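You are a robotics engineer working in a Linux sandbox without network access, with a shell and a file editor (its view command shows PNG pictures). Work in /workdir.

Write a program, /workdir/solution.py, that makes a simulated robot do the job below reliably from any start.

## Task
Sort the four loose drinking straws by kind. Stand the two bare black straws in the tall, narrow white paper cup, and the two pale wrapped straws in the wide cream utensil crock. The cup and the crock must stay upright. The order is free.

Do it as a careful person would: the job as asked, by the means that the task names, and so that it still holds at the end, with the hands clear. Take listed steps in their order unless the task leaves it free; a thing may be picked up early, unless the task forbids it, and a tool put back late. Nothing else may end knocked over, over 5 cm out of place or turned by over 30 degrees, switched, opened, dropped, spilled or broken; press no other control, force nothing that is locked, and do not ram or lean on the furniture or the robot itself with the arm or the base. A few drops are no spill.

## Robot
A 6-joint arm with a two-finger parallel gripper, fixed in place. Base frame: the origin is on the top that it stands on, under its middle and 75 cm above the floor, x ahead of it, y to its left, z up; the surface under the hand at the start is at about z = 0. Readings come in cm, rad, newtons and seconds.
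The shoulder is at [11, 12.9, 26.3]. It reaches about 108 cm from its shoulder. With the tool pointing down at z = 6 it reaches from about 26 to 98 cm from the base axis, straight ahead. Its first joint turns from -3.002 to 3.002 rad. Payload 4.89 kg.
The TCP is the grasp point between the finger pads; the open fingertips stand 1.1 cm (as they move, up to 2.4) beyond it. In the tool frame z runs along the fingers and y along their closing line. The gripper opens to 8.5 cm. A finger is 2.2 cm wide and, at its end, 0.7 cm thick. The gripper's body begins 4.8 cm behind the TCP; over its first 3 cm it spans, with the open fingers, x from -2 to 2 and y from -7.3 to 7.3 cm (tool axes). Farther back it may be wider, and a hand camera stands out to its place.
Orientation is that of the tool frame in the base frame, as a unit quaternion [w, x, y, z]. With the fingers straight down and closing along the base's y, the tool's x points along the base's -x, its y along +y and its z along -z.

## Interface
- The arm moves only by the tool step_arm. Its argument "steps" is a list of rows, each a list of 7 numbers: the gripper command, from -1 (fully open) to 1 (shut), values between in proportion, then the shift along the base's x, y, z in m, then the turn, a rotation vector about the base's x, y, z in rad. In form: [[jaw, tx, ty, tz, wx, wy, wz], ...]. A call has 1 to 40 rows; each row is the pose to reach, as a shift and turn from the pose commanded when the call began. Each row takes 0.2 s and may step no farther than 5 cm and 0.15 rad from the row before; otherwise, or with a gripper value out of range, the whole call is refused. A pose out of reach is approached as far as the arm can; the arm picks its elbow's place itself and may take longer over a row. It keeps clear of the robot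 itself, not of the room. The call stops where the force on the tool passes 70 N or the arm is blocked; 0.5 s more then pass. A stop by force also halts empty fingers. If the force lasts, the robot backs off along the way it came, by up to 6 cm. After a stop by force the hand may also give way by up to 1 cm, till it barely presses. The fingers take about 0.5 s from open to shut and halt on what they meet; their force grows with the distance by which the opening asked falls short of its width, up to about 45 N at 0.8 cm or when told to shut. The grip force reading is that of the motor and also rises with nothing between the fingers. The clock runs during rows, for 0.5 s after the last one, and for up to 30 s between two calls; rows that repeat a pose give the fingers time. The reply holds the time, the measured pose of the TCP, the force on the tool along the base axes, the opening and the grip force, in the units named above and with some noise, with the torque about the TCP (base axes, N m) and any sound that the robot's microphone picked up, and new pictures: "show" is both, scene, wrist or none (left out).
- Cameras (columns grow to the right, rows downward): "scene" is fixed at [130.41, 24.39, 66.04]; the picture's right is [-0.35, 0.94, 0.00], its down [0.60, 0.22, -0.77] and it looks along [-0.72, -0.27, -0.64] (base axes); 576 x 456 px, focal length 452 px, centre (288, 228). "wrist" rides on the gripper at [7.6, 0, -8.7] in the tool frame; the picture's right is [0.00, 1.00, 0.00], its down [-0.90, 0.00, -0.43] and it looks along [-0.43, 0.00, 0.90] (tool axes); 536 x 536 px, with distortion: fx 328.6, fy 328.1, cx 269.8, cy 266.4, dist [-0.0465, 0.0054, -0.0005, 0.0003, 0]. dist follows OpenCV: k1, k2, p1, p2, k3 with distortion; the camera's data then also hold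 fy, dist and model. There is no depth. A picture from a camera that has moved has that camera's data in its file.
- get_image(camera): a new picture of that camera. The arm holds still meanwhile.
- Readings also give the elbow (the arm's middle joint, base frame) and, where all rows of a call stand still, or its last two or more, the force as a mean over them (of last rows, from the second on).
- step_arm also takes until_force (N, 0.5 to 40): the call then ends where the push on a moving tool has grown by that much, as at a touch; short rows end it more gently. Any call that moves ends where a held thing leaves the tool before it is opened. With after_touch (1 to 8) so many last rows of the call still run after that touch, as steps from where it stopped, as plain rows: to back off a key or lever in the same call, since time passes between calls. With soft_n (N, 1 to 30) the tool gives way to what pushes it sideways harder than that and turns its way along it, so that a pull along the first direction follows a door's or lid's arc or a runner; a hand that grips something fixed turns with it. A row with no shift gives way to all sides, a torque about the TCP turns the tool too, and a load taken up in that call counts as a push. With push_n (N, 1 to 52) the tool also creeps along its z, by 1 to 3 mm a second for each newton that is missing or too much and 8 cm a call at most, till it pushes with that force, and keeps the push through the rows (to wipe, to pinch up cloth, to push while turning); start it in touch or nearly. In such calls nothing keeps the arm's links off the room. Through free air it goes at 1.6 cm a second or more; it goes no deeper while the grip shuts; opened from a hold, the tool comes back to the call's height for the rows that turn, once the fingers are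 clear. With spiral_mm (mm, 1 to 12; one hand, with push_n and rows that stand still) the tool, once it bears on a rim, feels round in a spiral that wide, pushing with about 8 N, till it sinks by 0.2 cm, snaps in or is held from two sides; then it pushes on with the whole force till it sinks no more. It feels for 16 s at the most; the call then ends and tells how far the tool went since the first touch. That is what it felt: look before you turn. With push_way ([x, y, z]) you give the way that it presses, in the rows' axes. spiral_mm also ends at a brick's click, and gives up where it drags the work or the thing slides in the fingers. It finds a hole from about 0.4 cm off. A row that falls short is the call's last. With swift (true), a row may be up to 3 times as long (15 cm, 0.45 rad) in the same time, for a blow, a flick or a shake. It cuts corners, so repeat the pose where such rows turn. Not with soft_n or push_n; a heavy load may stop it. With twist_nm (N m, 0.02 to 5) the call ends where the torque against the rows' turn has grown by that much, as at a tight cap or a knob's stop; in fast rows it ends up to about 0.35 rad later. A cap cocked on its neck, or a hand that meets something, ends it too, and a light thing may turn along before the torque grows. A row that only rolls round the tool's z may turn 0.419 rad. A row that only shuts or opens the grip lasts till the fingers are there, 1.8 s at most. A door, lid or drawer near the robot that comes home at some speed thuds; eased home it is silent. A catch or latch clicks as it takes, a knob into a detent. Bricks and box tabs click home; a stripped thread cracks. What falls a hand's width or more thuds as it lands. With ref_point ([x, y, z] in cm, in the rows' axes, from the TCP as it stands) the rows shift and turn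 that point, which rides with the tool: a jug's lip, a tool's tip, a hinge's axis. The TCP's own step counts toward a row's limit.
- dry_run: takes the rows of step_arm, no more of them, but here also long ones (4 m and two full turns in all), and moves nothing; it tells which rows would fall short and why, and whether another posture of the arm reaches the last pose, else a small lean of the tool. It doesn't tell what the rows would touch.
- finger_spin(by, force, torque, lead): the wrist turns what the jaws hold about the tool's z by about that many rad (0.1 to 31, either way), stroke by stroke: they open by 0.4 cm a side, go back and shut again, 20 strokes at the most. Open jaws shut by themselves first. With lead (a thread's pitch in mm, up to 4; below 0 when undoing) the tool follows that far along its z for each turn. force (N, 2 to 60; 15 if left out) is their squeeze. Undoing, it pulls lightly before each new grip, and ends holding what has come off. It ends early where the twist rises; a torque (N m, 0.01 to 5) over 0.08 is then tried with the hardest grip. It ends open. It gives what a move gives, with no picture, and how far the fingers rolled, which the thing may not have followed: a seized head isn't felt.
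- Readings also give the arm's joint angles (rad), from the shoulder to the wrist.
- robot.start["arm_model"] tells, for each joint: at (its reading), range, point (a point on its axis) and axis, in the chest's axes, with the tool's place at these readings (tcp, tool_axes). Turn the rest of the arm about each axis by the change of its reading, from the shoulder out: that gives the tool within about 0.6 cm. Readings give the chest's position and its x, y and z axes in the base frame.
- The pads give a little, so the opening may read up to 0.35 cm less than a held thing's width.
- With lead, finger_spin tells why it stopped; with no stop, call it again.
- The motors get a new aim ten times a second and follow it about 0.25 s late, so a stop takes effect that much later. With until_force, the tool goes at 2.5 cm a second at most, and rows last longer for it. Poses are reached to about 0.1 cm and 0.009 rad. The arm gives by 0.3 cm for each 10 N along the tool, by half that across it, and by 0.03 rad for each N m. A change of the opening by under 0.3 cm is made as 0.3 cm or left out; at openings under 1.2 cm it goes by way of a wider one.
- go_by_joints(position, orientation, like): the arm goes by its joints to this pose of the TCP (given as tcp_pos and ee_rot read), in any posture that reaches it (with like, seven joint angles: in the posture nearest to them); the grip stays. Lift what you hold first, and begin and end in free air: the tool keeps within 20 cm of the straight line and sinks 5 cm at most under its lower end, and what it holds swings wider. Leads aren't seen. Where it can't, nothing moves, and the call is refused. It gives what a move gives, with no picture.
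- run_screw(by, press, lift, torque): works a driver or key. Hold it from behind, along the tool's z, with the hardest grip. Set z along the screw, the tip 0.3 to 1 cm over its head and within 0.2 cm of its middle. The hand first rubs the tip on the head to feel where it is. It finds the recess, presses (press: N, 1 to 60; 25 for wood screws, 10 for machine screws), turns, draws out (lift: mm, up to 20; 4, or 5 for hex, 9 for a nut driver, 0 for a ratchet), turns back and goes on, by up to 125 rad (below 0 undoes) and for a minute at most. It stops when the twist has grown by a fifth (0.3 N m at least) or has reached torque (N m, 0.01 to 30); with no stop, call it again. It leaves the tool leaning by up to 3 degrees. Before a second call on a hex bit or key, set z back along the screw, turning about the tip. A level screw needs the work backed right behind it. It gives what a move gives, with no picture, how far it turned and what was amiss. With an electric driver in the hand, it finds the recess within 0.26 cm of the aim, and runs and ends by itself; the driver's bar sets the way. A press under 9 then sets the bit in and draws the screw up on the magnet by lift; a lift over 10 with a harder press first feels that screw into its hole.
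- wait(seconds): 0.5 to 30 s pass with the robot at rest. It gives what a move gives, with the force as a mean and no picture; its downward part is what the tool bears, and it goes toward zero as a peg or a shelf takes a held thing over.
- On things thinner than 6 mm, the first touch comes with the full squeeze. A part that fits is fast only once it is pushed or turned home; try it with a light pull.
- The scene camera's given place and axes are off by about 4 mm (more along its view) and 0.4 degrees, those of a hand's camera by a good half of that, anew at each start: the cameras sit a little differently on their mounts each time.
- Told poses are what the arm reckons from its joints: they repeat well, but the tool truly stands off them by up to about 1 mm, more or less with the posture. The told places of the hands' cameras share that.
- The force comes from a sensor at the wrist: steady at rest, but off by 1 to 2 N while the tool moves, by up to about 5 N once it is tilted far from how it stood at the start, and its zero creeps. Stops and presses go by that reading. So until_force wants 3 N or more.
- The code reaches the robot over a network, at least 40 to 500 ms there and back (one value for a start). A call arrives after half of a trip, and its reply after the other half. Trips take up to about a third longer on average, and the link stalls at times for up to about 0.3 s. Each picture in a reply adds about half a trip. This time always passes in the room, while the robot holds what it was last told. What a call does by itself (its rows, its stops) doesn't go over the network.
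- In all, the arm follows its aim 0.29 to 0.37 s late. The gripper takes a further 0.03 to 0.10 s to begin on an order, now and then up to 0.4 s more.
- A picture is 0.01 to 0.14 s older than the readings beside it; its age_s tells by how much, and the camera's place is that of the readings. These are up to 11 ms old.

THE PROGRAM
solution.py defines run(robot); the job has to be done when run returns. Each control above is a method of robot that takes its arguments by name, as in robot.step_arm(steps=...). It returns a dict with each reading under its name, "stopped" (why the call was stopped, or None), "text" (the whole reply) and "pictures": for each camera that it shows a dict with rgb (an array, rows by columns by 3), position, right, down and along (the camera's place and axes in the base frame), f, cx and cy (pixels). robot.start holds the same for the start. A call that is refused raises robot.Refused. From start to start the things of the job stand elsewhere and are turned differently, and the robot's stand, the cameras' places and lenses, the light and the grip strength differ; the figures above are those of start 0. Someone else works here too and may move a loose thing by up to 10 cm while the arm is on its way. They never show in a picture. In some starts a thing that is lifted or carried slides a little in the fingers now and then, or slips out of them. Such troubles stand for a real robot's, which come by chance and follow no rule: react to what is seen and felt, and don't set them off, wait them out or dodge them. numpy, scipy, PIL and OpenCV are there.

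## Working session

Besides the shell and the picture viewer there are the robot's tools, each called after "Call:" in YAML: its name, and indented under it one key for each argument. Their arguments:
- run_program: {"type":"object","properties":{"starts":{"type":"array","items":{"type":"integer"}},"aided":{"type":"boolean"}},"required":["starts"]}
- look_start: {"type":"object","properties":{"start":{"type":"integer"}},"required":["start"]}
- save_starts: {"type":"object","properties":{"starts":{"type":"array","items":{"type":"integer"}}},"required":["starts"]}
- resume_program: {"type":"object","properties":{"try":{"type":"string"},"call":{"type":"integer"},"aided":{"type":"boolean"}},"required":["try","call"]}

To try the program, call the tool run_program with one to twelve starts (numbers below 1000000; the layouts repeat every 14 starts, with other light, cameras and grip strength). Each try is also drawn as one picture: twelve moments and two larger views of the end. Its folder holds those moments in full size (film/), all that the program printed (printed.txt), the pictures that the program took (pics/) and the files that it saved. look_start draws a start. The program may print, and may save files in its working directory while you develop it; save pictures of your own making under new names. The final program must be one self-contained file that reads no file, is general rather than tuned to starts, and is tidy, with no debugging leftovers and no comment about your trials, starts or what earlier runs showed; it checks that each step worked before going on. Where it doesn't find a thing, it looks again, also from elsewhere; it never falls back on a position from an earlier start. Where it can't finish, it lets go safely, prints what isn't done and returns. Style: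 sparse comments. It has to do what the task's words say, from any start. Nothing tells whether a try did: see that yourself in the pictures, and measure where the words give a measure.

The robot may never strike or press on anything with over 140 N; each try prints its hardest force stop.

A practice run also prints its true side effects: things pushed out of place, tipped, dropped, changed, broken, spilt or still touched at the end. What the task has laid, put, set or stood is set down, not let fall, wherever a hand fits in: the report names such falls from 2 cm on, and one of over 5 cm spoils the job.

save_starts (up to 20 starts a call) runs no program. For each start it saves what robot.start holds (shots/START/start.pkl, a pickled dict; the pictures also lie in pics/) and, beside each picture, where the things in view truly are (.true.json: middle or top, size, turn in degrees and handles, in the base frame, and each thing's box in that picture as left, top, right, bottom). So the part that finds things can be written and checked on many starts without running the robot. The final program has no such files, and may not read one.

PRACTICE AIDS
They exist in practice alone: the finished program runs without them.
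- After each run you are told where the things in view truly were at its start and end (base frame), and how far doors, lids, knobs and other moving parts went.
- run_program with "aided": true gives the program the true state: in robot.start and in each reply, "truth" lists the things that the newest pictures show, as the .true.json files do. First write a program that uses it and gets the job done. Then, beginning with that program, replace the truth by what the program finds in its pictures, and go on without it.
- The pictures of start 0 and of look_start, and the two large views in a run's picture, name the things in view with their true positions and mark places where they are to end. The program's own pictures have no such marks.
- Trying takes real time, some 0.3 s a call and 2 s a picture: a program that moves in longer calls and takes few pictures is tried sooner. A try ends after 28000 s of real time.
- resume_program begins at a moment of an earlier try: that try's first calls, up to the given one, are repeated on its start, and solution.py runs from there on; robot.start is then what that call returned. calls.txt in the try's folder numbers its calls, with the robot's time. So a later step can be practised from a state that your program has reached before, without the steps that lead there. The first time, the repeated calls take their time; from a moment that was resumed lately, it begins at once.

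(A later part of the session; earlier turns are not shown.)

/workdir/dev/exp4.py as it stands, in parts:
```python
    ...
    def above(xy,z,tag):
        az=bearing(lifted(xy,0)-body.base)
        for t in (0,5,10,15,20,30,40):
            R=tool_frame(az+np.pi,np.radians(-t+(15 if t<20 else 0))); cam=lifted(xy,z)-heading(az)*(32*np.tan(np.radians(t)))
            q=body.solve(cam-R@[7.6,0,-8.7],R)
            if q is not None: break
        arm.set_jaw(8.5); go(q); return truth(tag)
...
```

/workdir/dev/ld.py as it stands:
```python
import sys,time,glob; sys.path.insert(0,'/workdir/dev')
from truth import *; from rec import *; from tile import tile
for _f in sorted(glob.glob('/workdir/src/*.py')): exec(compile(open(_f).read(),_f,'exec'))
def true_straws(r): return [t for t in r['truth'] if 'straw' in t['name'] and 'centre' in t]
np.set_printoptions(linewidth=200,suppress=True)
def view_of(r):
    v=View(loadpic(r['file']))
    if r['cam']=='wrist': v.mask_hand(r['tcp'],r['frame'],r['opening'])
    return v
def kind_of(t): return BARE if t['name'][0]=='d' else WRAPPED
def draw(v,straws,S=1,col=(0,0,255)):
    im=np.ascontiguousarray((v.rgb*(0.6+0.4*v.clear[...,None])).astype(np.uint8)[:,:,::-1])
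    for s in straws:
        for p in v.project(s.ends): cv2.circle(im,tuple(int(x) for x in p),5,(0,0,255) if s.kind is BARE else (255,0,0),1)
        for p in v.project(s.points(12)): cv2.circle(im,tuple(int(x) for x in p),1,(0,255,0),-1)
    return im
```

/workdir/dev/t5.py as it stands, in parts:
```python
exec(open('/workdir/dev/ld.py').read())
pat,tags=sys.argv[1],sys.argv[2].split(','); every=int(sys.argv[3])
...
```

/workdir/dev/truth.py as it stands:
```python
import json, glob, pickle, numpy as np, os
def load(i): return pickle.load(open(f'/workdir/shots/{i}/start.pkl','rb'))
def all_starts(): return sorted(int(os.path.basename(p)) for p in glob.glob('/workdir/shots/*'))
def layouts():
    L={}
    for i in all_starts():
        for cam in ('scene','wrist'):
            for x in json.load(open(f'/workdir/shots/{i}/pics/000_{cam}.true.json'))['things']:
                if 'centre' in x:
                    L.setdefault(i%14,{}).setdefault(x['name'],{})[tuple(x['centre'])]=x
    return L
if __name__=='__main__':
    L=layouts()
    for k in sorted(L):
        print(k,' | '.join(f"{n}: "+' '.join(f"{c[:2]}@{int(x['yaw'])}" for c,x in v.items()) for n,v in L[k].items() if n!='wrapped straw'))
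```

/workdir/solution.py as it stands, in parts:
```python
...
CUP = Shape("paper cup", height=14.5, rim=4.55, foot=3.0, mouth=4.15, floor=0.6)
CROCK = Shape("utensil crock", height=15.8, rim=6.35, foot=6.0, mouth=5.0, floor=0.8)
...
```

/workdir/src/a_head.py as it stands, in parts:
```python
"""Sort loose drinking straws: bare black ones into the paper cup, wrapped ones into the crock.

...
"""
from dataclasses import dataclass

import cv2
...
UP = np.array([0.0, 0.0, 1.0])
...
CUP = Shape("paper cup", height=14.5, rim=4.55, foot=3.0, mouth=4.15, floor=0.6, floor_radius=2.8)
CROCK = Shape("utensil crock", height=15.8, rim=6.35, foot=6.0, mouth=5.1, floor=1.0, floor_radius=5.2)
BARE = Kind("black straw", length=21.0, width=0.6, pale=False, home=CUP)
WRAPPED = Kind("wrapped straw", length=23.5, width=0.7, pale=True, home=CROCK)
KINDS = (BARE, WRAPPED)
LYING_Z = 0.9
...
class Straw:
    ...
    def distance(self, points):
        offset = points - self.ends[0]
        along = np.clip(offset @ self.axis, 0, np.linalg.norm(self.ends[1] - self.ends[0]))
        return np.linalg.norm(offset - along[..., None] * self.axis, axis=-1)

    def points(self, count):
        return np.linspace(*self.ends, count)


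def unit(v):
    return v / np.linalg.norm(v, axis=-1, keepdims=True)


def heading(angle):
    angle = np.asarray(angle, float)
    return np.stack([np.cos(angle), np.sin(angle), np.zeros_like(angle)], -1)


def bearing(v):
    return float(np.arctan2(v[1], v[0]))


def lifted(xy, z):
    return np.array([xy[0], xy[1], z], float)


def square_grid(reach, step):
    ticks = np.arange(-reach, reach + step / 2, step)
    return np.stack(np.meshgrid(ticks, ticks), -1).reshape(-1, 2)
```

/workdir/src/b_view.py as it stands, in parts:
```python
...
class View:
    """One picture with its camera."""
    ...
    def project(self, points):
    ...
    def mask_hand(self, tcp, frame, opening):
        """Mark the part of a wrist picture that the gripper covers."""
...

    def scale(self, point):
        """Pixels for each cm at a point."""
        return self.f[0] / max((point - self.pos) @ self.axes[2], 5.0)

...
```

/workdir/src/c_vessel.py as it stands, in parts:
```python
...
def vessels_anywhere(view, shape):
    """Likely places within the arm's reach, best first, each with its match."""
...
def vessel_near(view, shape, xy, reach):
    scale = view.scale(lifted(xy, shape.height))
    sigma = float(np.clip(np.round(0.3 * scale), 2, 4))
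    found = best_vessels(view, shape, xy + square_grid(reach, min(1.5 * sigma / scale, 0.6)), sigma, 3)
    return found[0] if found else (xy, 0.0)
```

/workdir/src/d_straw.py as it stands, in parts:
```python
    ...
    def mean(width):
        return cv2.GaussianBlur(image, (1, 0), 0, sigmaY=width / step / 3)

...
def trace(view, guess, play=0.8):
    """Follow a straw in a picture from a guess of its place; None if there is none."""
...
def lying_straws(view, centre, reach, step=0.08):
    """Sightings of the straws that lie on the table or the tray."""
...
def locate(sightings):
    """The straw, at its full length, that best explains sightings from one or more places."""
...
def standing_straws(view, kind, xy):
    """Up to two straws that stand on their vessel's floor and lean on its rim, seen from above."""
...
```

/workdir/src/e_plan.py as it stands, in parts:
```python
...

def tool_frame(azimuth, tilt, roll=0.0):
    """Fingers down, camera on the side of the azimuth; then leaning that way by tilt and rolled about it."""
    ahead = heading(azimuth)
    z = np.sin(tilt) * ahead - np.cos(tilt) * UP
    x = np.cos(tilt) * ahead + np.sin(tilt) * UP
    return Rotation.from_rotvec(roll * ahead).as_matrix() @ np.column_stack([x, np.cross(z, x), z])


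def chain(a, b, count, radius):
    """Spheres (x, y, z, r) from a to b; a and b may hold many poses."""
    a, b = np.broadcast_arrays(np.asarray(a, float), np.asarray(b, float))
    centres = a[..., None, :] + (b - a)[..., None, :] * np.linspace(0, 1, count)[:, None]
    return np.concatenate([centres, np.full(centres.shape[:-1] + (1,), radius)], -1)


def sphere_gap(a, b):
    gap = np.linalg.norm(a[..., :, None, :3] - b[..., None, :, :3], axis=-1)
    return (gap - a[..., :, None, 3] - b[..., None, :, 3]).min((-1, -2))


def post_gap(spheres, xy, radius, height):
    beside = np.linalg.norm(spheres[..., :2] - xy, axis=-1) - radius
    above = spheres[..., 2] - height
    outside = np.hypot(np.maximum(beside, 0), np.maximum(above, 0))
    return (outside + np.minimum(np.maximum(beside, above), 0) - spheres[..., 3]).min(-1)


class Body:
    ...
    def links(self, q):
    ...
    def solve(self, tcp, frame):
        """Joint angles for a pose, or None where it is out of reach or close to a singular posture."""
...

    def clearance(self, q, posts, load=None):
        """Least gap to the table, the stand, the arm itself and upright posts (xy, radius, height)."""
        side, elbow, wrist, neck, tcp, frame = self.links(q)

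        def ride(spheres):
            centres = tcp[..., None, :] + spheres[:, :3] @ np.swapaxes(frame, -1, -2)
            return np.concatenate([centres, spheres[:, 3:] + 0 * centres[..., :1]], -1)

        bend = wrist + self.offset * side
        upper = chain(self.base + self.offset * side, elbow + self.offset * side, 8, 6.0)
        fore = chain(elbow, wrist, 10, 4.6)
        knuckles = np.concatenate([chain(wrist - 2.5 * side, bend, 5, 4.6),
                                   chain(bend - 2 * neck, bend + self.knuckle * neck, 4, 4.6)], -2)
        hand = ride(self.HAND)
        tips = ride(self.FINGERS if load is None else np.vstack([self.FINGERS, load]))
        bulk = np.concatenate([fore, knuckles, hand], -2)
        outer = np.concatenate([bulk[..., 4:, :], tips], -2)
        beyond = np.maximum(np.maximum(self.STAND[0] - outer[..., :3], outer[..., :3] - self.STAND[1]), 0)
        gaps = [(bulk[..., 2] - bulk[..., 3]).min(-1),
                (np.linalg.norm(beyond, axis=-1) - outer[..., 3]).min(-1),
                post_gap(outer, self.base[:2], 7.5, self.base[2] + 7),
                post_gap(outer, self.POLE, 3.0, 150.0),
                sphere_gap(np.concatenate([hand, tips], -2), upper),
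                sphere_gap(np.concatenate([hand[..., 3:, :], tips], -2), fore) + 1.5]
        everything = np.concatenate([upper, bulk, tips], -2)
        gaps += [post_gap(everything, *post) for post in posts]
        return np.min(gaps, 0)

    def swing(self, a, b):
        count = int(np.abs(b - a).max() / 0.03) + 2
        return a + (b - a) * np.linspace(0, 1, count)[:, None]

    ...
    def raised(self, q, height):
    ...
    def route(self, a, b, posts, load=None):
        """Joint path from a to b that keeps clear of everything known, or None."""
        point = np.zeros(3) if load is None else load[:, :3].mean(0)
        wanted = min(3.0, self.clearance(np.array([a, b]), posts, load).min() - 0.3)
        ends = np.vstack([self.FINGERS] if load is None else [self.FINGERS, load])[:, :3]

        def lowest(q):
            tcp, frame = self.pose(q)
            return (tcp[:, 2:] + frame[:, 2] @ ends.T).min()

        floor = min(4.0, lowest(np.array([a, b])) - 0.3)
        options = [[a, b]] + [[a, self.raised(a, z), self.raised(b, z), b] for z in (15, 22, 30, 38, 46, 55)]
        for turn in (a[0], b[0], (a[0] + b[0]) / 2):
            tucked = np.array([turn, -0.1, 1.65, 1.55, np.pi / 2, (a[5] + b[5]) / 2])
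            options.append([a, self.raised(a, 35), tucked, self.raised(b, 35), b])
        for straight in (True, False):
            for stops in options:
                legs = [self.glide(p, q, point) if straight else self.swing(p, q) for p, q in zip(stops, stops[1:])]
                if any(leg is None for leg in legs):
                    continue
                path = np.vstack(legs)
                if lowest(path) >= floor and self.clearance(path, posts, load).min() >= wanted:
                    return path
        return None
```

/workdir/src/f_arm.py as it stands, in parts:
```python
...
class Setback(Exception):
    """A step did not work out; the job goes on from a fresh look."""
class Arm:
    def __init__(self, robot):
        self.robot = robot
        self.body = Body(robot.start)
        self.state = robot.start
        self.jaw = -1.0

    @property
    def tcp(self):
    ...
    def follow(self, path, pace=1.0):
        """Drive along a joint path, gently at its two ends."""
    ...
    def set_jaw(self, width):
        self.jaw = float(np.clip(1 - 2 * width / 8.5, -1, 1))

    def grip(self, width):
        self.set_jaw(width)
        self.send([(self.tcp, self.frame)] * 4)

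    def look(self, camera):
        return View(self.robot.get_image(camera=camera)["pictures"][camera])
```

View /workdir/dev/t.png

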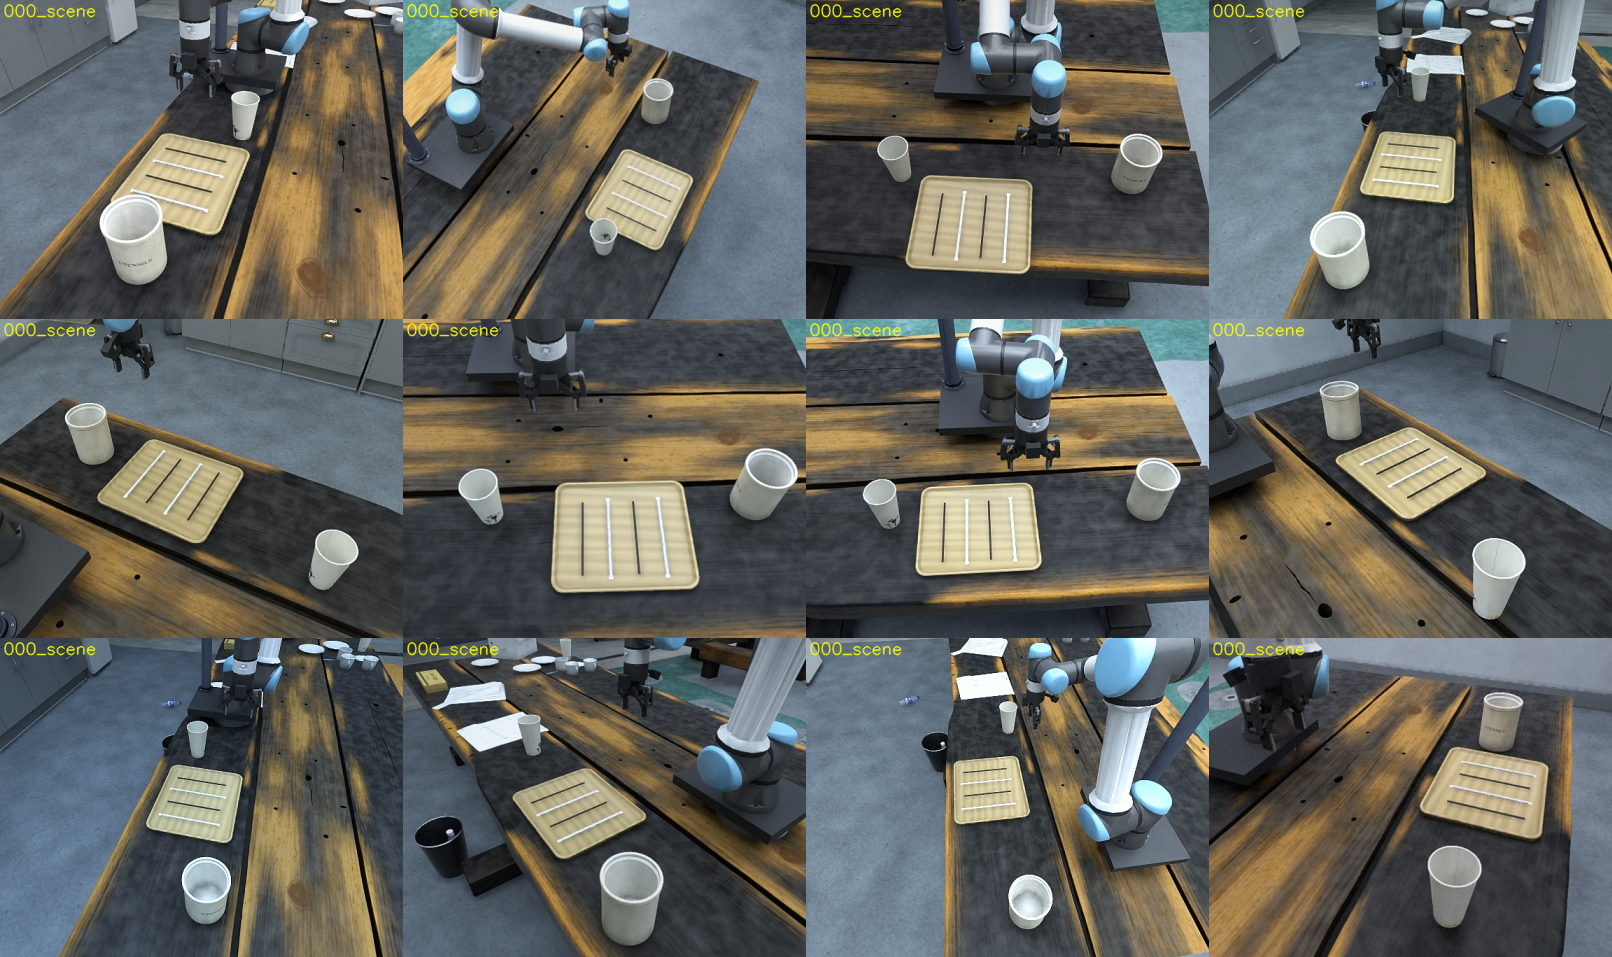

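```bash
cd /workdir && python - <<'EOF'
s=open('src/a_head.py').read()
s=s.replace("from dataclasses import dataclass\n","from dataclasses import dataclass, field\n")
s=s.replace('''    def points(self, count):
        return np.linspace(*self.ends, count)
''','''    def points(self, count):
        return np.linspace(*self.ends, count)


@dataclass(eq=False)
class Vessel:
    kind: Kind
    xy: np.ndarray = None
    straws: list = field(default_factory=list)

    @property
    def shape(self):
        return self.kind.home

    def move_to(self, xy):
        for straw in self.straws:
            straw.ends[:, :2] += xy - self.xy
        self.xy = xy

    def posts(self):
        """The vessel and the straws in it as upright posts (xy, radius, height)."""
        if self.xy is None:
            return []
        tops = [(point[:2], 0.5, point[2]) for straw in self.straws for point in straw.points(9)[6:]]
        return [(self.xy, self.shape.rim, self.shape.height)] + tops
''')
open('src/a_head.py','w').write(s)

s=open('src/b_view.py').read()
s=s.replace('''    def scale(self, point):''','''    def mask_vessel(self, vessel):
        """Mark the part that a vessel and the straws in it cover."""
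        ring = heading(np.arange(0, 6.28, 0.3))
        shape = vessel.shape
        parts = [np.vstack([lifted(vessel.xy, 0) + shape.foot * ring,
                            lifted(vessel.xy, shape.height) + shape.rim * ring])]
        parts += [np.vstack([end + 0.8 * ring for end in straw.ends]) for straw in vessel.straws]
        for points in parts:
            if np.all((points - self.pos) @ self.axes[2] > 3):
                cv2.fillConvexPoly(self.clear, cv2.convexHull(np.int32(self.project(points))), 0)

    def scale(self, point):''')
open('src/b_view.py','w').write(s)

s=open('src/e_plan.py').read()
s=s.replace('''def tool_frame(azimuth, tilt, roll=0.0):
    """Fingers down, camera on the side of the azimuth; then leaning that way by tilt and rolled about it."""''','''def tool_frame(azimuth, tilt):
    """Fingers down with the camera on the side of the azimuth, then pointed that way by tilt."""''')
s=s.replace('''    return Rotation.from_rotvec(roll * ahead).as_matrix() @ np.column_stack([x, np.cross(z, x), z])
''','''    return np.column_stack([x, np.cross(z, x), z])


def triad(first, second):
    normal = unit(np.cross(first, second))
    return np.column_stack([first, normal, np.cross(first, normal)])
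''')
s=s.replace("floor = min(4.0, lowest(np.array([a, b])) - 0.3)","floor = min(12.0, lowest(np.array([a, b])) - 0.3)")
open('src/e_plan.py','w').write(s)

s=open('src/f_arm.py').read()
s=s.replace('''        self.jaw = -1.0
''','''        self.jaw = -1.0
        self.camera = (robot.start["pictures"]["wrist"]["position"] - self.tcp) @ self.frame
''')
s=s.replace('''        return View(self.robot.get_image(camera=camera)["pictures"][camera])
''','''        view = View(self.robot.get_image(camera=camera)["pictures"][camera])
        if camera == "wrist":
            view.mask_hand(self.tcp, self.frame, self.opening)
        return view
''')
open('src/f_arm.py','w').write(s)
EOF
cat > src/g_moves.py <<'EOF'


# ---------------------------------------------------------------- choosing how to look, grasp and place

FINGERTIP = np.array([-1.1, 0.0, 2.33])
HOVER = 8.0


def spheres_of(straw):
    return None if straw is None else chain(*straw.ends, 12, 0.6)


def plan_look(arm, target, posts, held, turn):
    """Posture that shows a point from above; turn asks for a view from one side."""
    height = 50.0 if held is None else 57.0
    for aside in (turn, turn + 0.6, turn - 0.6):
        outward = bearing(target - arm.body.base) + aside
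        for slant in np.radians((16, -16, 24, 32, 40, 48) if turn else (0, 8, -8, 16, -16, 24, 32, 40, 48)):
            frame = tool_frame(outward + np.pi, np.radians(10) - slant)
            eye = lifted(target, height) - heading(outward) * (height - target[2]) * np.tan(slant)
            q = arm.body.solve(eye - frame @ arm.camera, frame)
            if q is not None and arm.body.clearance(q, posts, spheres_of(held)) > 3:
                return q
    return None


@dataclass
class Grasp:
    """A pinch on a straw whose second end is the free tip; tcp has the fingertips on the ground under it."""
    straw: Straw
    pinch: np.ndarray
    tcp: np.ndarray
    frame: np.ndarray
    hover: np.ndarray
    cost: float


def plan_grasp(arm, straw, posts, neighbours, failed):
    kind, options = straw.kind, []
    for ends in (straw.ends, straw.ends[::-1]):
        aimed = Straw(kind, ends)
        pinch = ends[1] - aimed.axis * (kind.home.height + 3.4)
        room = min([other.distance(pinch) for other in neighbours], default=9.0)
        drawback = 2 * max(0.0, 3 - room) + 4 * sum(np.linalg.norm(pinch - point) < 3 for point in failed)
        for tilt, skew in [(tilt, skew) for tilt in (47, 53, 44) for skew in (0, 3, -3, 6, -6, 9, -9)]:
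            frame = tool_frame(bearing(aimed.axis) + np.radians(skew), np.radians(tilt))
            tcp = pinch - UP * kind.width / 2 - frame @ FINGERTIP
            low, hover = (arm.body.solve(tcp + UP * z, frame) for z in (0, HOVER))
            if low is None or hover is None or np.abs(low - hover).max() > 1:
                continue
            postures = np.array([low, hover])
            gap = arm.body.clearance(postures, posts).min()
            if gap > 1.5:
                cost = drawback + 0.15 * abs(tilt - 47) + 0.25 * abs(skew) + 0.6 * max(0.0, 4 - gap)
                cost += 0.1 * max(0.0, 12 - arm.body.hand_gap(postures, posts)) + 0.15 * np.abs(hover - arm.joints).sum()
                options.append(Grasp(aimed, pinch, tcp, frame, hover, cost))
    return min(options, key=lambda grasp: grasp.cost, default=None)


@dataclass
class Placing:
    """The hand's pose with the straw's tip on the vessel's floor, and a posture that shows the mouth."""
    tcp: np.ndarray
    frame: np.ndarray
    survey: np.ndarray
    cost: float


def plan_placings(arm, held, vessel, other_posts):
    """Ways to stand the held straw so that it rests just short of the rim, best first."""
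    body, shape, tip = arm.body, vessel.shape, held.ends[1]
    outward = bearing(lifted(vessel.xy, 0) - body.base)
    mouth = lifted(vessel.xy, shape.height)
    options = []
    for swing in np.radians(np.arange(-120, 121, 20)):
        for twist in np.radians((0, 45, -45, 90, -90, 135, -135)):
            lean = heading(outward + swing + twist)
            foot = lifted(vessel.xy, shape.floor) + 0.25 * shape.floor_radius * lean
            down = unit(foot - mouth - (shape.mouth - 0.95) * lean)
            frame = triad(down, heading(outward + swing)) @ triad(held.axis, UP).T
            tcp = foot - frame @ tip
            over = tcp + UP * (shape.height + 2 - shape.floor)
            eye, sight = over + 2 * UP + frame @ arm.camera, frame @ unit(np.array([-0.05, 0.0, 1.0]))
            survey = over + 2 * UP + mouth - eye - sight * (shape.height - eye[2]) / sight[2]
            stops = [survey, (survey + over) / 2, over, (over + tcp) / 2, tcp, tcp - 10 * frame[:, 2]]
            postures = [body.solve(stop, frame) for stop in stops]
            if any(q is None for q in postures) or np.abs(np.diff(postures, axis=0)).max() > 0.8:
                continue
            postures = np.array(postures)
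            gap = body.clearance(postures, other_posts).min()
            snug = body.hand_gap(postures, vessel.posts())
            swept = np.array([stop + frame @ point for stop in np.linspace(survey, over, 8) for point in held.points(20)]
                             + [point - UP * z for point in np.linspace(foot - 18 * down, foot, 16) for z in (0, -4)])
            apart = min([straw.distance(swept).min() for straw in vessel.straws], default=9.0)
            if gap > 2 and snug > 0.5:
                cost = max(0.0, 6 - gap) + max(0.0, 1.5 - snug) + 3 * max(0.0, 1.6 - apart) + abs(twist)
                cost += abs(swing + twist - (0.7 if vessel.straws else -0.7)) * 0.5 + 0.3 * abs(swing)
                options.append(Placing(tcp, frame, postures[0], cost))
    return sorted(options, key=lambda placing: placing.cost)


def sweep_spots(near):
    """Points that cover the table within reach, nearest first."""
    spots = [radius * heading(angle) for radius, count in ((42, 5), (68, 7), (94, 8))
             for angle in np.linspace(-1.4, 1.4, count)]
    return sorted(spots, key=lambda spot: np.linalg.norm(spot[:2] - near[:2]))
EOF
cat > src/h_job.py <<'EOF'


# ---------------------------------------------------------------- the job

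class Job:
    def __init__(self, robot):
        self.arm = Arm(robot)
        self.troubles = (Setback, robot.Refused)
        self.vessels = {kind: Vessel(kind) for kind in (WRAPPED, BARE)}
        self.leads = []
        self.failed = []
        self.held = None
        self.grasp = None

    def posts(self, without=None):
        return [post for vessel in self.vessels.values() if vessel is not without for post in vessel.posts()]

    def missing(self):
        return {kind: 2 - len(vessel.straws) for kind, vessel in self.vessels.items() if len(vessel.straws) < 2}

    def add_lead(self, point):
        self.leads = [point] + [lead for lead in self.leads if np.linalg.norm((lead - point)[:2]) > 14]

    # Moving

    def check_hold(self):
        if self.held is not None and self.arm.opening < 0.3:
            name, middle = self.held.kind.name, self.arm.tcp + self.arm.frame @ self.held.middle
            self.held = None
            self.add_lead(middle)
            raise Setback(f"the {name} slipped out of the fingers")

    def check_move(self, stopped):
        self.check_hold()
        if stopped:
            raise Setback(f"the arm stopped: {stopped}")

    def route(self, q):
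        return None if q is None else self.arm.body.route(self.arm.joints, q, self.posts(), spheres_of(self.held))

    def go(self, q):
        path = self.route(q)
        if path is None:
            raise Setback("no clear way to go")
        self.check_move(self.arm.follow(path))

    def slide(self, tcp, frame=None):
        self.check_move(self.arm.slide(tcp, frame))

    def feel(self, tcp, frame, step):
        """Move until something is touched; tells whether that happened."""
        touched = self.arm.slide(tcp, frame, step, until_force=3)
        self.check_hold()
        return bool(touched)

    def look_down(self, target, turn=0.0):
        """A wrist picture of a point from above, or None where the arm can't get there."""
        path = self.route(plan_look(self.arm, target, self.posts(), self.held, turn))
        if path is None:
            return None
        if self.held is None:
            self.arm.set_jaw(8.5)
        self.check_move(self.arm.follow(path))
        return self.arm.look("wrist")

    # Vessels

    def taken(self, xy, vessel):
        return any(other is not vessel and other.xy is not None and np.linalg.norm(other.xy - xy) < 8
                   for other in self.vessels.values())

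    def vessel_spots(self, vessel):
        if vessel.xy is not None:
            yield vessel.xy
        for xy, match in vessels_anywhere(self.arm.look("scene"), vessel.shape)[:4]:
            if match > 0.3 and not self.taken(xy, vessel):
                yield xy
        yield from sweep_spots(self.leads[-1] if self.leads else self.arm.tcp)

    def find_vessel(self, vessel):
        """Find a vessel standing upright and return a picture of it from above."""
        for spot in self.vessel_spots(vessel):
            for _ in range(2):
                view = self.look_down(lifted(spot, 10))
                if view is None:
                    break
                xy, match = vessel_near(view, vessel.shape, spot[:2], 6)
                if match < 0.5:
                    xy, match = next(iter(vessels_anywhere(view, vessel.shape)), (xy, 0.0))
                if match < 0.35 or self.taken(xy, vessel):
                    break
                if match >= 0.5 and np.linalg.norm(xy - spot[:2]) < 5:
                    vessel.move_to(xy)
                    return view
                spot = xy
        vessel.xy, vessel.straws = None, []
        raise Lost(f"no upright {vessel.shape.name} is to be seen")

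    def inspect(self, vessel, expected=0):
        """Find the straws that stand in a vessel, from more sides while there are fewer than expected."""
        view = self.find_vessel(vessel)
        straws = standing_straws(view, vessel.kind, vessel.xy)
        for turn in (1.0, -1.0):
            view = self.look_down(lifted(vessel.xy, 10), turn) if len(straws) < expected else None
            if view is not None:
                xy, match = vessel_near(view, vessel.shape, vessel.xy, 2)
                if match > 0.4:
                    straws = max(straws, standing_straws(view, vessel.kind, xy), key=len)
        vessel.straws = straws

    def watch_vessels(self):
        """Follow vessels that the scene camera shows in a new place; tells whether any has moved."""
        view, moved = self.arm.look("scene"), []
        for vessel in self.vessels.values():
            if vessel.xy is not None:
                xy, match = vessel_near(view, vessel.shape, vessel.xy, 12)
                if match > 0.55 and np.linalg.norm(xy - vessel.xy) > 4 and not self.taken(xy, vessel):
                    vessel.move_to(xy)
                    moved.append(vessel)
        for vessel in moved:
            self.inspect(vessel, len(vessel.straws))
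        return bool(moved)

    # Loose straws

    def loose_in(self, view, centre, reach, step=0.08):
        for vessel in self.vessels.values():
            if vessel.xy is not None:
                view.mask_vessel(vessel)
        return lying_straws(view, centre, reach, step)

    def scene_leads(self):
        found = self.loose_in(self.arm.look("scene"), (55, 0), 68, step=0.15)
        spots = []
        for seen in found:
            if all(np.linalg.norm(seen.straw.middle - spot) > 16 for spot in spots):
                spots.append(seen.straw.middle)
        return spots

    def failures(self, straw):
        return sum(kind is straw.kind and straw.distance(point) < 2.5 for kind, point in self.failed)

    def search(self, spots):
        for spot in list(spots):
            view = self.look_down(lifted(spot, LYING_Z))
            found = [] if view is None else self.loose_in(view, spot, 34)
            found = [seen for seen in found if self.failures(seen.straw) < 4
                     and self.vessels[seen.straw.kind].xy is not None]
            if found:
                self.add_lead(np.mean([seen.straw.middle for seen in found], 0))
                return min(found, key=lambda seen: (self.failures(seen.straw), -sum(seen.true_ends),
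                                                    seen.straw.quality < 0.93, seen.straw.kind.pale))
        return None

    def next_straw(self):
        """A loose straw; None once both vessels are seen to be complete or no straw can be found."""
        seen = self.search(self.leads)
        if seen is None:
            for vessel in self.vessels.values():
                if vessel.xy is not None:
                    self.inspect(vessel, 2)
            if any(self.vessels[kind].xy is not None for kind in self.missing()):
                seen = (self.search(self.scene_leads())
                        or self.search(sweep_spots(self.leads[0] if self.leads else self.arm.tcp)))
        return seen

    # Picking up

    def line_up(self, seen):
        """Hover over a straw until a fresh picture agrees with the planned grasp."""
        sightings, neighbours, settled = [seen], [], False
        kind = seen.straw.kind
        self.watch_vessels()
        for _ in range(5):
            straw = locate(sightings)
            self.grasp = grasp = plan_grasp(self.arm, straw, self.posts(), neighbours,
                                            [point for _, point in self.failed])
            if grasp is None:
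                self.failed.append((kind, straw.middle))
                raise Setback(f"the {kind.name} can't be reached")
            if settled and np.abs(grasp.hover - self.arm.joints).max() < 0.2:
                return sightings
            self.arm.set_jaw(2.6)
            self.go(grasp.hover)
            if self.watch_vessels():
                settled = False
                continue
            found = self.loose_in(self.arm.look("wrist"), straw.middle, 26)
            seen = min((seen for seen in found if seen.straw.kind is kind), default=None,
                       key=lambda seen: np.mean(straw.distance(seen.straw.points(9))))
            if seen is None:
                break
            neighbours = [other.straw for other in found if other is not seen]
            unmoved = np.linalg.norm((locate([seen]).middle - straw.middle)[:2]) < 1.5
            sightings = sightings[-1:] + [seen] if unmoved else [seen]
            settled = unmoved and any(seen.true_ends)
        self.failed.append((kind, grasp.pinch))
        raise Setback(f"the {kind.name} isn't where it was")

    def pick(self, seen):
        arm = self.arm
        sightings = self.line_up(seen)
        grasp, kind = self.grasp, seen.straw.kind
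        self.failed.append((kind, grasp.pinch))
        self.slide(grasp.tcp + UP * HOVER, grasp.frame)
        self.slide(grasp.tcp + UP * 2.0, grasp.frame)
        touched = self.feel(grasp.tcp - UP * min(1.5, grasp.pinch[2] + 0.4), grasp.frame, 0.25)
        self.slide(arm.tcp + UP * 0.1)
        arm.grip(0)
        if not 0.3 < arm.opening < 0.95:
            raise Setback(f"the fingers closed to {arm.opening:.1f} cm, not on one {kind.name}")
        seen = trace(arm.look("wrist"), Straw(kind, np.array([grasp.pinch + 3 * grasp.straw.axis, grasp.straw.ends[1]])))
        if seen is None or seen.true_ends[1] and np.linalg.norm(seen.straw.ends[1] - grasp.straw.ends[1]) > 2.5:
            raise Setback(f"the {kind.name} doesn't lie in the fingers as planned")
        self.failed.pop()
        ends = grasp.straw.ends.copy()
        rise = (arm.tcp - grasp.tcp)[2] - 0.1
        if touched and abs(rise) < 0.8:
            ends[:, 2] += rise
        ends = (ends - arm.tcp) @ arm.frame
        ends[:, 1] -= ((grasp.pinch - arm.tcp) @ arm.frame)[1]
        self.held = Straw(kind, ends)
        self.slide(arm.tcp + UP * HOVER)
        self.go(arm.body.raised(arm.joints, 21))

    # Standing

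    def approach(self, vessel):
        """Bring the held straw's tip near the mouth; returns a placing that fits a fresh picture."""
        for _ in range(4):
            placings = plan_placings(self.arm, self.held, vessel, self.posts(without=vessel))
            placing = next((p for p in placings[:8] if self.route(p.survey) is not None), None)
            if placing is None:
                raise Setback(f"the {vessel.shape.name} can't be reached")
            self.go(placing.survey)
            xy, match = vessel_near(self.arm.look("wrist"), vessel.shape, vessel.xy, 3)
            shift = lifted(xy - vessel.xy, 0)
            if match > 0.4 and np.linalg.norm(shift) < 2:
                vessel.move_to(xy)
                placing.tcp += shift
                return placing
            self.inspect(vessel, len(vessel.straws))
        raise Setback(f"the {vessel.shape.name} keeps getting out of sight")

    def lower(self, vessel, placing):
        """Lower the straw through the mouth; tells whether it has come to stand on the floor."""
        depth = vessel.shape.height - vessel.shape.floor
        self.slide(placing.tcp + UP * (depth + 2), placing.frame)
        if self.feel(placing.tcp + UP * (depth - 4), placing.frame, 0.5):
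            return False
        xy, match = vessel_near(self.arm.look("wrist"), vessel.shape, vessel.xy, 3)
        if match < 0.25 or np.linalg.norm(xy - vessel.xy) > 2:
            return False
        return self.feel(placing.tcp - UP * 1.8, placing.frame, 0.4) and (self.arm.tcp - placing.tcp)[2] < 2.0

    def place(self):
        arm, vessel = self.arm, self.vessels[self.held.kind]
        for _ in range(3):
            placing = self.approach(vessel)
            if self.lower(vessel, placing):
                self.slide(arm.tcp + UP * 0.15)
                self.held = None
                arm.grip(3.2)
                self.slide(arm.tcp - 10 * placing.frame[:, 2])
                before = len(vessel.straws)
                self.inspect(vessel, min(before + 1, 2))
                if len(vessel.straws) <= before:
                    self.add_lead(lifted(vessel.xy, 0))
                    raise Setback(f"the {vessel.kind.name} isn't seen standing in the {vessel.shape.name}")
                return
            self.slide(lifted(arm.tcp, placing.tcp[2] + vessel.shape.height + 3))
            self.inspect(vessel, len(vessel.straws))
        raise Setback(f"the {vessel.kind.name} doesn't go down into the {vessel.shape.name}")

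    # Putting things right

    def put_back(self):
        grasp = self.grasp
        self.failed.append((grasp.straw.kind, grasp.pinch))
        self.go(grasp.hover)
        self.feel(grasp.tcp - UP * 1.0, grasp.frame, 0.4)
        self.held = None

    def recover(self):
        """Lay down what is held and take the hand up and away."""
        arm = self.arm
        for _ in range(3):
            try:
                if self.held is not None:
                    if 10 < arm.tcp[2] < 36:
                        self.slide(lifted(arm.tcp, 38))
                    self.put_back()
                arm.grip(3.2)
                arm.slide(arm.tcp + UP * HOVER)
                return
            except self.troubles as trouble:
                print(trouble)

    def prepare(self):
        self.leads = self.scene_leads()
        for vessel in self.vessels.values():
            if vessel.xy is None:
                self.inspect(vessel)

    def run(self):
        for attempt in range(20):
            try:
                if attempt == 0 or attempt < 4 and any(vessel.xy is None for vessel in self.vessels.values()):
                    self.prepare()
                seen = self.next_straw()
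                if seen is None:
                    break
                self.pick(seen)
                self.place()
            except self.troubles as trouble:
                print(trouble)
                self.recover()
        for kind, count in self.missing().items():
            print(f"Not done: {count} {kind.name}(s) not seen standing in the {kind.home.name}.")
        if not self.missing():
            print("Done: two black straws stand in the cup and two wrapped straws in the crock.")


def run(robot):
    Job(robot).run()
EOF
python - <<'EOF'
s=open('/workdir/src/h_job.py').read()
s=s.replace('raise Lost(','raise Setback(')
open('/workdir/src/h_job.py','w').write(s)
s=open('/workdir/src/e_plan.py').read()
old=s[s.index("    def clearance(self"):s.index("    def swing(self")]
new='''    def spheres(self, q, load=None):
        side, elbow, wrist, neck, tcp, frame = self.links(q)

        def ride(spheres):
            centres = tcp[..., None, :] + spheres[:, :3] @ np.swapaxes(frame, -1, -2)
            return np.concatenate([centres, spheres[:, 3:] + 0 * centres[..., :1]], -1)

        bend = wrist + self.offset * side
        upper = chain(self.base + self.offset * side, elbow + self.offset * side, 8, 6.0)
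        fore = chain(elbow, wrist, 10, 4.6)
        knuckles = np.concatenate([chain(wrist - 2.5 * side, bend, 5, 4.6),
                                   chain(bend - 2 * neck, bend + self.knuckle * neck, 4, 4.6)], -2)
        tips = ride(self.FINGERS if load is None else np.vstack([self.FINGERS, load]))
        return upper, fore, knuckles, ride(self.HAND), tips

    def post_clearance(self, q, posts, load=None):
        """Least gap to upright posts (xy, radius, height)."""
        everything = np.concatenate(self.spheres(q, load), -2)
        return min([post_gap(everything, *post).min() for post in posts], default=np.inf)

    def clearance(self, q, posts, load=None):
        """Least gap to the table, the stand, the arm itself and the posts."""
        upper, fore, knuckles, hand, tips = self.spheres(q, load)
        bulk = np.concatenate([fore, knuckles, hand], -2)
        outer = np.concatenate([bulk[..., 4:, :], tips], -2)
        beyond = np.maximum(np.maximum(self.STAND[0] - outer[..., :3], outer[..., :3] - self.STAND[1]), 0)
        gaps = [bulk[..., 2] - bulk[..., 3],
                np.linalg.norm(beyond, axis=-1) - outer[..., 3],
                post_gap(outer, self.base[:2], 7.5, self.base[2] + 7),
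                post_gap(outer, self.POLE, 3.0, 150.0),
                sphere_gap(np.concatenate([hand, tips], -2), upper),
                sphere_gap(np.concatenate([hand[..., 3:, :], tips], -2), fore) + 1.5]
        return min(self.post_clearance(q, posts, load), *map(np.min, gaps))

'''
s=s.replace(old,new).replace("posts, load).min() - 0.3","posts, load) - 0.3").replace("posts, load).min() >= wanted","posts, load) >= wanted")
open('/workdir/src/e_plan.py','w').write(s)
s=open('/workdir/src/g_moves.py').read()
s=s.replace("hand_gap","post_clearance").replace("clearance(postures, posts).min()","clearance(postures, posts)").replace("clearance(postures, other_posts).min()","clearance(postures, other_posts)")
open('/workdir/src/g_moves.py','w').write(s)
EOF
cat > dev/t15.py <<'EOF'
exec(open('/workdir/dev/ld.py').read())
class R: pass
L=layouts()
ves={1:{'cup':(88,-10)},10:{'cup':(45,-76)},11:{'crock':(105.7,7.6)},12:{'cup':(35,-72)}}
rng=np.random.default_rng(0)
for lay in range(14):
    r=R(); r.start=load(lay); arm=Arm(r)
    P={}
    for k,n,a in ((BARE,'paper cup','cup'),(WRAPPED,'utensil crock','crock')):
        P[k]=np.array(list(L[lay][n])[0][:2] if n in L[lay] else ves[lay][a],float)
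    out=[]
    for k in KINDS:
        fr=tool_frame(0,np.radians(47)); pinch=FINGERTIP+np.array([0,0,.3])@fr; d=heading(0)@fr
        tip=pinch+d*(k.home.height+3.4); held=Straw(k,np.array([tip-d*k.length,tip]))
        for mv in [np.zeros(2)]+[10*heading(a)[:2] for a in np.arange(0,6.28,0.785)]:
            v=Vessel(k,P[k]+mv); o=Vessel(KINDS[k is BARE],P[KINDS[k is BARE]])
            q=plan_look(arm,lifted(v.xy,10),v.posts(),None,0); q2=plan_look(arm,lifted(v.xy,10),v.posts(),held,0); q3=plan_look(arm,lifted(v.xy,10),v.posts(),None,1.0)
            t0=time.time(); pl=plan_placings(arm,held,v,o.posts()); dt=time.time()-t0
            txt=''.join('x' if a is None else '.' for a in (q,q2,q3))
            if pl:
                p=pl[0]; foot=p.tcp+p.frame@tip; up=-(p.frame@d); rest=lifted(v.xy,k.home.height)+(k.home.mouth-.3)*unit(lifted(up,0))
                v.straws=[Straw(k,foot+np.outer([0,k.length],unit(rest-foot)))]
                p2=plan_placings(arm,held,v,o.posts())
                txt+=f"{p.cost:.1f}/{p2[0].cost:.1f}" if p2 else f"{p.cost:.1f}/NONE"
            else: txt+='NONE'
            out.append(txt)
        out.append('|')
    print(lay,' '.join(out).replace('...',''),round(dt,2))
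EOF
python dev/t15.py
```

```text
0 0.8/1.3 0.2/1.9 0.2/1.9 0.5/1.6 1.0/1.5 1.2/2.0 1.0/1.7 0.8/1.3 0.2/1.9 | 0.2/0.8 1.9/2.0 0.8/0.8 0.2/0.8 0.2/0.8 0.2/0.8 0.2/0.8 0.2/0.8 0.8/0.8 | 0.08
1 0.2/2.5 0.2/2.5 0.2/2.5 0.2/2.5 0.2/1.9 0.2/1.9 0.2/1.9 0.2/2.5 0.2/2.5 | 0.2/0.8 0.2/0.8 0.2/0.8 0.2/0.8 0.2/0.8 0.2/0.8 0.2/0.8 0.2/0.8 0.2/0.8 | 0.13
2 0.2/1.9 0.2/1.9 0.2/1.9 0.2/1.9 0.5/1.6 0.2/1.9 0.2/1.9 0.2/1.9 0.2/1.9 | 0.2/0.8 0.2/0.8 0.2/0.8 0.2/0.8 0.2/0.8 0.2/0.8 0.2/0.9 0.2/0.8 0.2/0.8 | 0.15
3 0.2/2.0 0.2/1.9 0.2/2.0 0.2/3.3 0.5/2.9 0.6/2.9 0.2/1.9 0.2/1.9 0.2/1.9 | 0.2/0.8 0.3/1.4 0.2/0.8 0.2/0.8 0.2/0.8 0.2/0.8 0.2/0.8 0.2/0.8 0.2/0.8 | 0.1
4 0.2/2.5 0.2/2.5 0.2/2.5 0.2/1.9 0.2/1.9 0.2/1.9 0.2/2.5 0.2/2.5 0.2/2.5 | 0.2/0.8 0.2/0.8 0.2/0.8 0.2/0.8 0.2/0.9 0.5/0.6 0.2/0.9 0.2/0.8 0.2/0.8 | 0.16
5 0.2/1.9 0.2/2.5 0.2/2.5 0.2/1.9 0.2/1.9 0.2/1.9 0.2/1.9 0.2/2.5 0.2/2.5 | 0.2/0.8 0.2/0.8 0.2/0.8 0.2/0.8 0.2/0.8 0.2/0.8 0.2/0.8 0.2/0.8 0.2/0.8 | 0.14
6 0.2/2.0 0.2/1.9 0.2/1.9 0.2/2.6 0.2/3.3 0.2/3.3 0.2/1.9 0.2/1.9 0.2/1.9 | 0.2/0.8 0.2/0.8 0.2/0.8 0.2/0.8 0.2/0.8 0.2/0.8 0.2/0.8 0.2/0.8 0.2/0.8 | 0.11
7 0.2/2.5 0.2/2.5 0.2/2.5 0.2/1.9 0.2/1.9 0.2/1.9 0.2/1.9 0.2/2.5 0.2/2.5 | 0.2/0.8 0.2/0.8 0.2/0.8 0.2/0.8 0.2/0.8 0.2/0.8 0.2/0.8 0.2/0.8 0.2/0.8 | 0.14
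8 0.2/1.9 0.2/1.9 0.2/1.9 0.2/1.9 0.2/1.9 0.2/1.9 0.2/1.9 0.2/1.9 0.2/1.9 | 0.2/0.8 0.2/0.8 0.2/0.8 0.2/0.8 0.2/0.8 0.2/0.8 0.2/0.8 0.2/0.8 0.2/0.8 | 0.12
9 0.2/1.9 0.2/1.9 0.2/1.9 0.2/1.9 0.2/1.9 0.2/1.9 0.2/1.9 0.2/1.9 0.2/1.9 | 0.2/0.8 0.2/0.8 0.2/0.8 0.2/0.8 0.2/0.8 0.2/0.8 0.2/0.8 0.2/0.8 0.2/0.8 | 0.14
10 0.2/2.5 0.2/2.5 0.2/2.5 0.2/1.9 0.2/1.9 0.2/2.5 0.2/2.5 0.2/2.5 0.2/2.5 | 0.2/0.9 0.2/0.8 0.2/0.8 0.2/0.9 0.7/0.6 0.8/0.5 0.5/0.6 0.2/0.8 0.2/0.8 | 0.16
11 0.8/1.4 0.2/1.9 0.2/1.9 0.8/1.3 1.2/2.0 1.2/2.0 0.8/2.0 0.5/1.6 0.2/1.9 | 1.9/2.0 3.2/3.2 3.2/3.2 2.0/2.0 0.3/1.1 0.2/0.8 0.2/0.8 1.1/1.1 3.1/3.2 | 0.05
12 0.2/2.5 0.2/2.5 0.2/1.9 0.2/1.9 0.2/1.9 0.2/1.9 0.2/2.5 0.2/2.5 0.2/2.5 | 0.2/0.8 0.2/0.8 0.2/0.8 0.2/0.8 0.2/0.8 0.2/0.9 0.2/0.9 0.2/0.8 0.2/0.8 | 0.16
13 0.2/2.5 0.2/2.5 0.2/2.5 0.2/1.9 0.2/1.9 0.2/2.5 0.2/2.5 0.2/2.5 0.2/2.5 | 0.2/0.8 0.2/0.8 0.2/0.8 0.2/0.8 0.2/0.9 0.5/0.6 0.5/0.6 0.2/0.9 0.2/0.8 | 0.14
```

```bash
cd /workdir && sed -i 's/3 \* max(0.0, 1.6 - apart)/4 * max(0.0, 0.9 - apart)/' src/g_moves.py && cat > dev/harness.py <<'EOF'


# ================================================================ dev harness
import pickle, traceback, inspect as _inspect, builtins
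LOG = open('log.txt', 'w'); REC = []; EVENTS = []
def log(*a): builtins.print(*a, file=LOG, flush=True)
def print(*a): log('PRINT', *a); EVENTS.append(' '.join(map(str, a)))
_seen = {}
def _look(self, camera):
    r = self.robot.get_image(camera=camera); tag = _inspect.stack()[1].function
    if tag == 'look_down': tag += ':' + _inspect.stack()[2].function
    REC.append(dict(tag=tag, cam=camera, truth=r.get('truth', []), tcp=self.tcp, frame=self.frame, opening=self.opening))
    log(f"t{self.state['time_s']:.0f} look#{len(REC)} {camera} {tag} tcp {self.tcp.round(1)} open {self.opening}")
    for t in r.get('truth', []):
        if 'centre' in t and t['name'] in (CUP.name, CROCK.name, 'bamboo tray'):
            c = np.array(t['centre']); o = _seen.setdefault(t['name'], c)
            if np.linalg.norm(c - o) > 0.5: print('TRUE MOVE', t['name'], o, c); _seen[t['name']] = c
    job = JOB[0]
    if job.held is not None and camera == 'wrist':
        for t in r.get('truth', []):
            if 'straw' in t['name'] and 'centre' in t:
                d = (np.array(t['centre']) - self.tcp) @ self.frame - job.held.middle
                if np.linalg.norm(d) < 4:
                    log('     held off', d.round(2))
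                    if np.linalg.norm(d) > 1.0: print('HELD OFF', d.round(2))
    view = View(r['pictures'][camera])
    if camera == 'wrist': view.mask_hand(self.tcp, self.frame, self.opening)
    return view
Arm.look = _look
def _wrap(name, fmt):
    f = globals()[name]
    def g(*a, **k):
        r = f(*a, **k); log('    ', name, fmt(a, r)); return r
    globals()[name] = g
_wrap('vessel_near', lambda a, r: f"{a[1].name} {np.round(a[2], 1)} -> {np.round(r[0], 1)} {r[1]:.2f}")
_wrap('vessels_anywhere', lambda a, r: f"{a[1].name} " + ' '.join(f"{np.round(x, 0)}{s:.2f}" for x, s in r[:4]))
_wrap('standing_straws', lambda a, r: [(s.ends.round(1).tolist(), round(s.quality, 2)) for s in r])
_wrap('lying_straws', lambda a, r: [(s.straw.kind.name[0], s.straw.middle[:2].round(1).tolist(), round(s.straw.quality, 2), sum(s.true_ends)) for s in r])
_wrap('plan_grasp', lambda a, r: r and f"pinch {r.pinch.round(2)} cost {r.cost:.1f} q {r.hover.round(2)}")
_wrap('plan_placings', lambda a, r: r and f"n {len(r)} cost {r[0].cost:.1f} z {r[0].frame[:, 2].round(2)}")
_feel = Job.feel
def feel(self, tcp, frame, step):
    r = _feel(self, tcp, frame, step); log('     feel', r, 'left', (self.arm.tcp - tcp).round(2), self.arm.state['ft_force']); return r
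Job.feel = feel
JOB = []
def run(robot):
    JOB.append(Job(robot))
    try:
        SABOTAGE(JOB[0])
        JOB[0].run()
    except Exception:
        print(traceback.format_exc())
    finally:
        pickle.dump(REC, open('rec.pkl', 'wb'))
        builtins.print(' | '.join(e[:400] if e.startswith('Trace') else e[:70] for e in EVENTS).replace("Done: two black straws stand in the cup and two wrapped straws in the ", "DONE"))
def SABOTAGE(job): pass
EOF
cat src/*.py dev/harness.py > solution.py && python -c "import ast;ast.parse(open('solution.py').read())"
```

```text
(no output)
```

Call:
run_program:
  starts: [39,40,45]
  aided: true

```text
start 39: the program ran to its end; ended at 211 s after 113 calls; force stops 0; side effects: none; picture: runs/009_start39/film.png
truly, at the start (base frame, cm): drinking straw middle [56.0, -5.0, 0.9], turned 90.0 degrees; paper cup top [37.0, -11.1, 0.6], turned -67.0 degrees; drinking straw middle [70.0, -5.0, 0.9], turned 90.0 degrees; wrapped straw middle [63.0, -5.0, 0.9], turned 90.0 degrees; wrapped straw middle [77.0, -5.0, 0.9], turned 90.0 degrees; paper cup middle [37.0, -11.1, 7.3], turned -67.0 degrees; bamboo tray middle [66.5, -4.0, 0.8], turned 0.0 degrees
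truly, at the end (base frame, cm): drinking straw middle [38.6, -8.5, 10.9], turned -123.0 degrees; paper cup top [37.0, -11.1, 0.6], turned -67.0 degrees; drinking straw middle [36.3, -14.0, 10.9], turned 83.0 degrees; wrapped straw middle [107.0, 11.7, 12.3], turned -104.0 degrees; wrapped straw middle [107.9, 3.9, 12.4], turned 120.0 degrees; paper cup middle [37.0, -11.1, 7.3], turned -67.0 degrees
DONE

start 40: the program ran to its end; ended at 206 s after 113 calls; force stops 0; side effects: none; picture: runs/009_start40/film.png
truly, at the start (base frame, cm): drinking straw middle [45.0, -45.6, 0.9], turned -180.0 degrees; drinking straw middle [45.0, -31.6, 0.9], turned -180.0 degrees; wrapped straw middle [45.0, -38.6, 0.9], turned -180.0 degrees; wrapped straw middle [45.0, -24.6, 0.9], turned -180.0 degrees
truly, at the end (base frame, cm): drinking straw middle [42.2, -79.9, 10.9], turned 148.0 degrees; paper cup top [39.5, -78.6, 0.6], turned -47.0 degrees; drinking straw middle [38.7, -81.5, 10.9], turned 71.0 degrees; wrapped straw middle [58.7, 3.5, 12.4], turned 143.0 degrees; wrapped straw middle [58.0, 9.0, 12.4], turned -129.0 degrees; paper cup middle [39.5, -78.6, 7.3], turned -47.0 degrees
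DONE

start 45: the program ran to its end; ended at 248 s after 113 calls; force stops 0; side effects: none; picture: runs/009_start45/film.png
truly, at the start (base frame, cm): drinking straw middle [45.2, -25.5, 0.9], turned 135.0 degrees; drinking straw middle [55.1, -15.6, 0.9], turned 135.0 degrees; wrapped straw middle [50.1, -20.6, 0.9], turned 135.0 degrees; wrapped straw middle [60.0, -10.7, 0.9], turned 135.0 degrees; bamboo tray middle [51.9, -17.4, 0.8], turned 45.0 degrees; utensil crock middle [90.9, 4.9, 8.0], turned -43.0 degrees
truly, at the end (base frame, cm): drinking straw middle [19.5, -58.2, 10.9], turned 123.0 degrees; paper cup top [17.9, -55.7, 0.6], turned 75.0 degrees; drinking straw middle [16.4, -58.2, 10.9], turned 58.0 degrees; wrapped straw middle [94.0, 7.7, 12.4], turned -136.0 degrees; wrapped straw middle [94.1, 2.0, 12.4], turned 136.0 degrees; paper cup middle [17.9, -55.7, 7.3], turned 75.0 degrees
DONE
```

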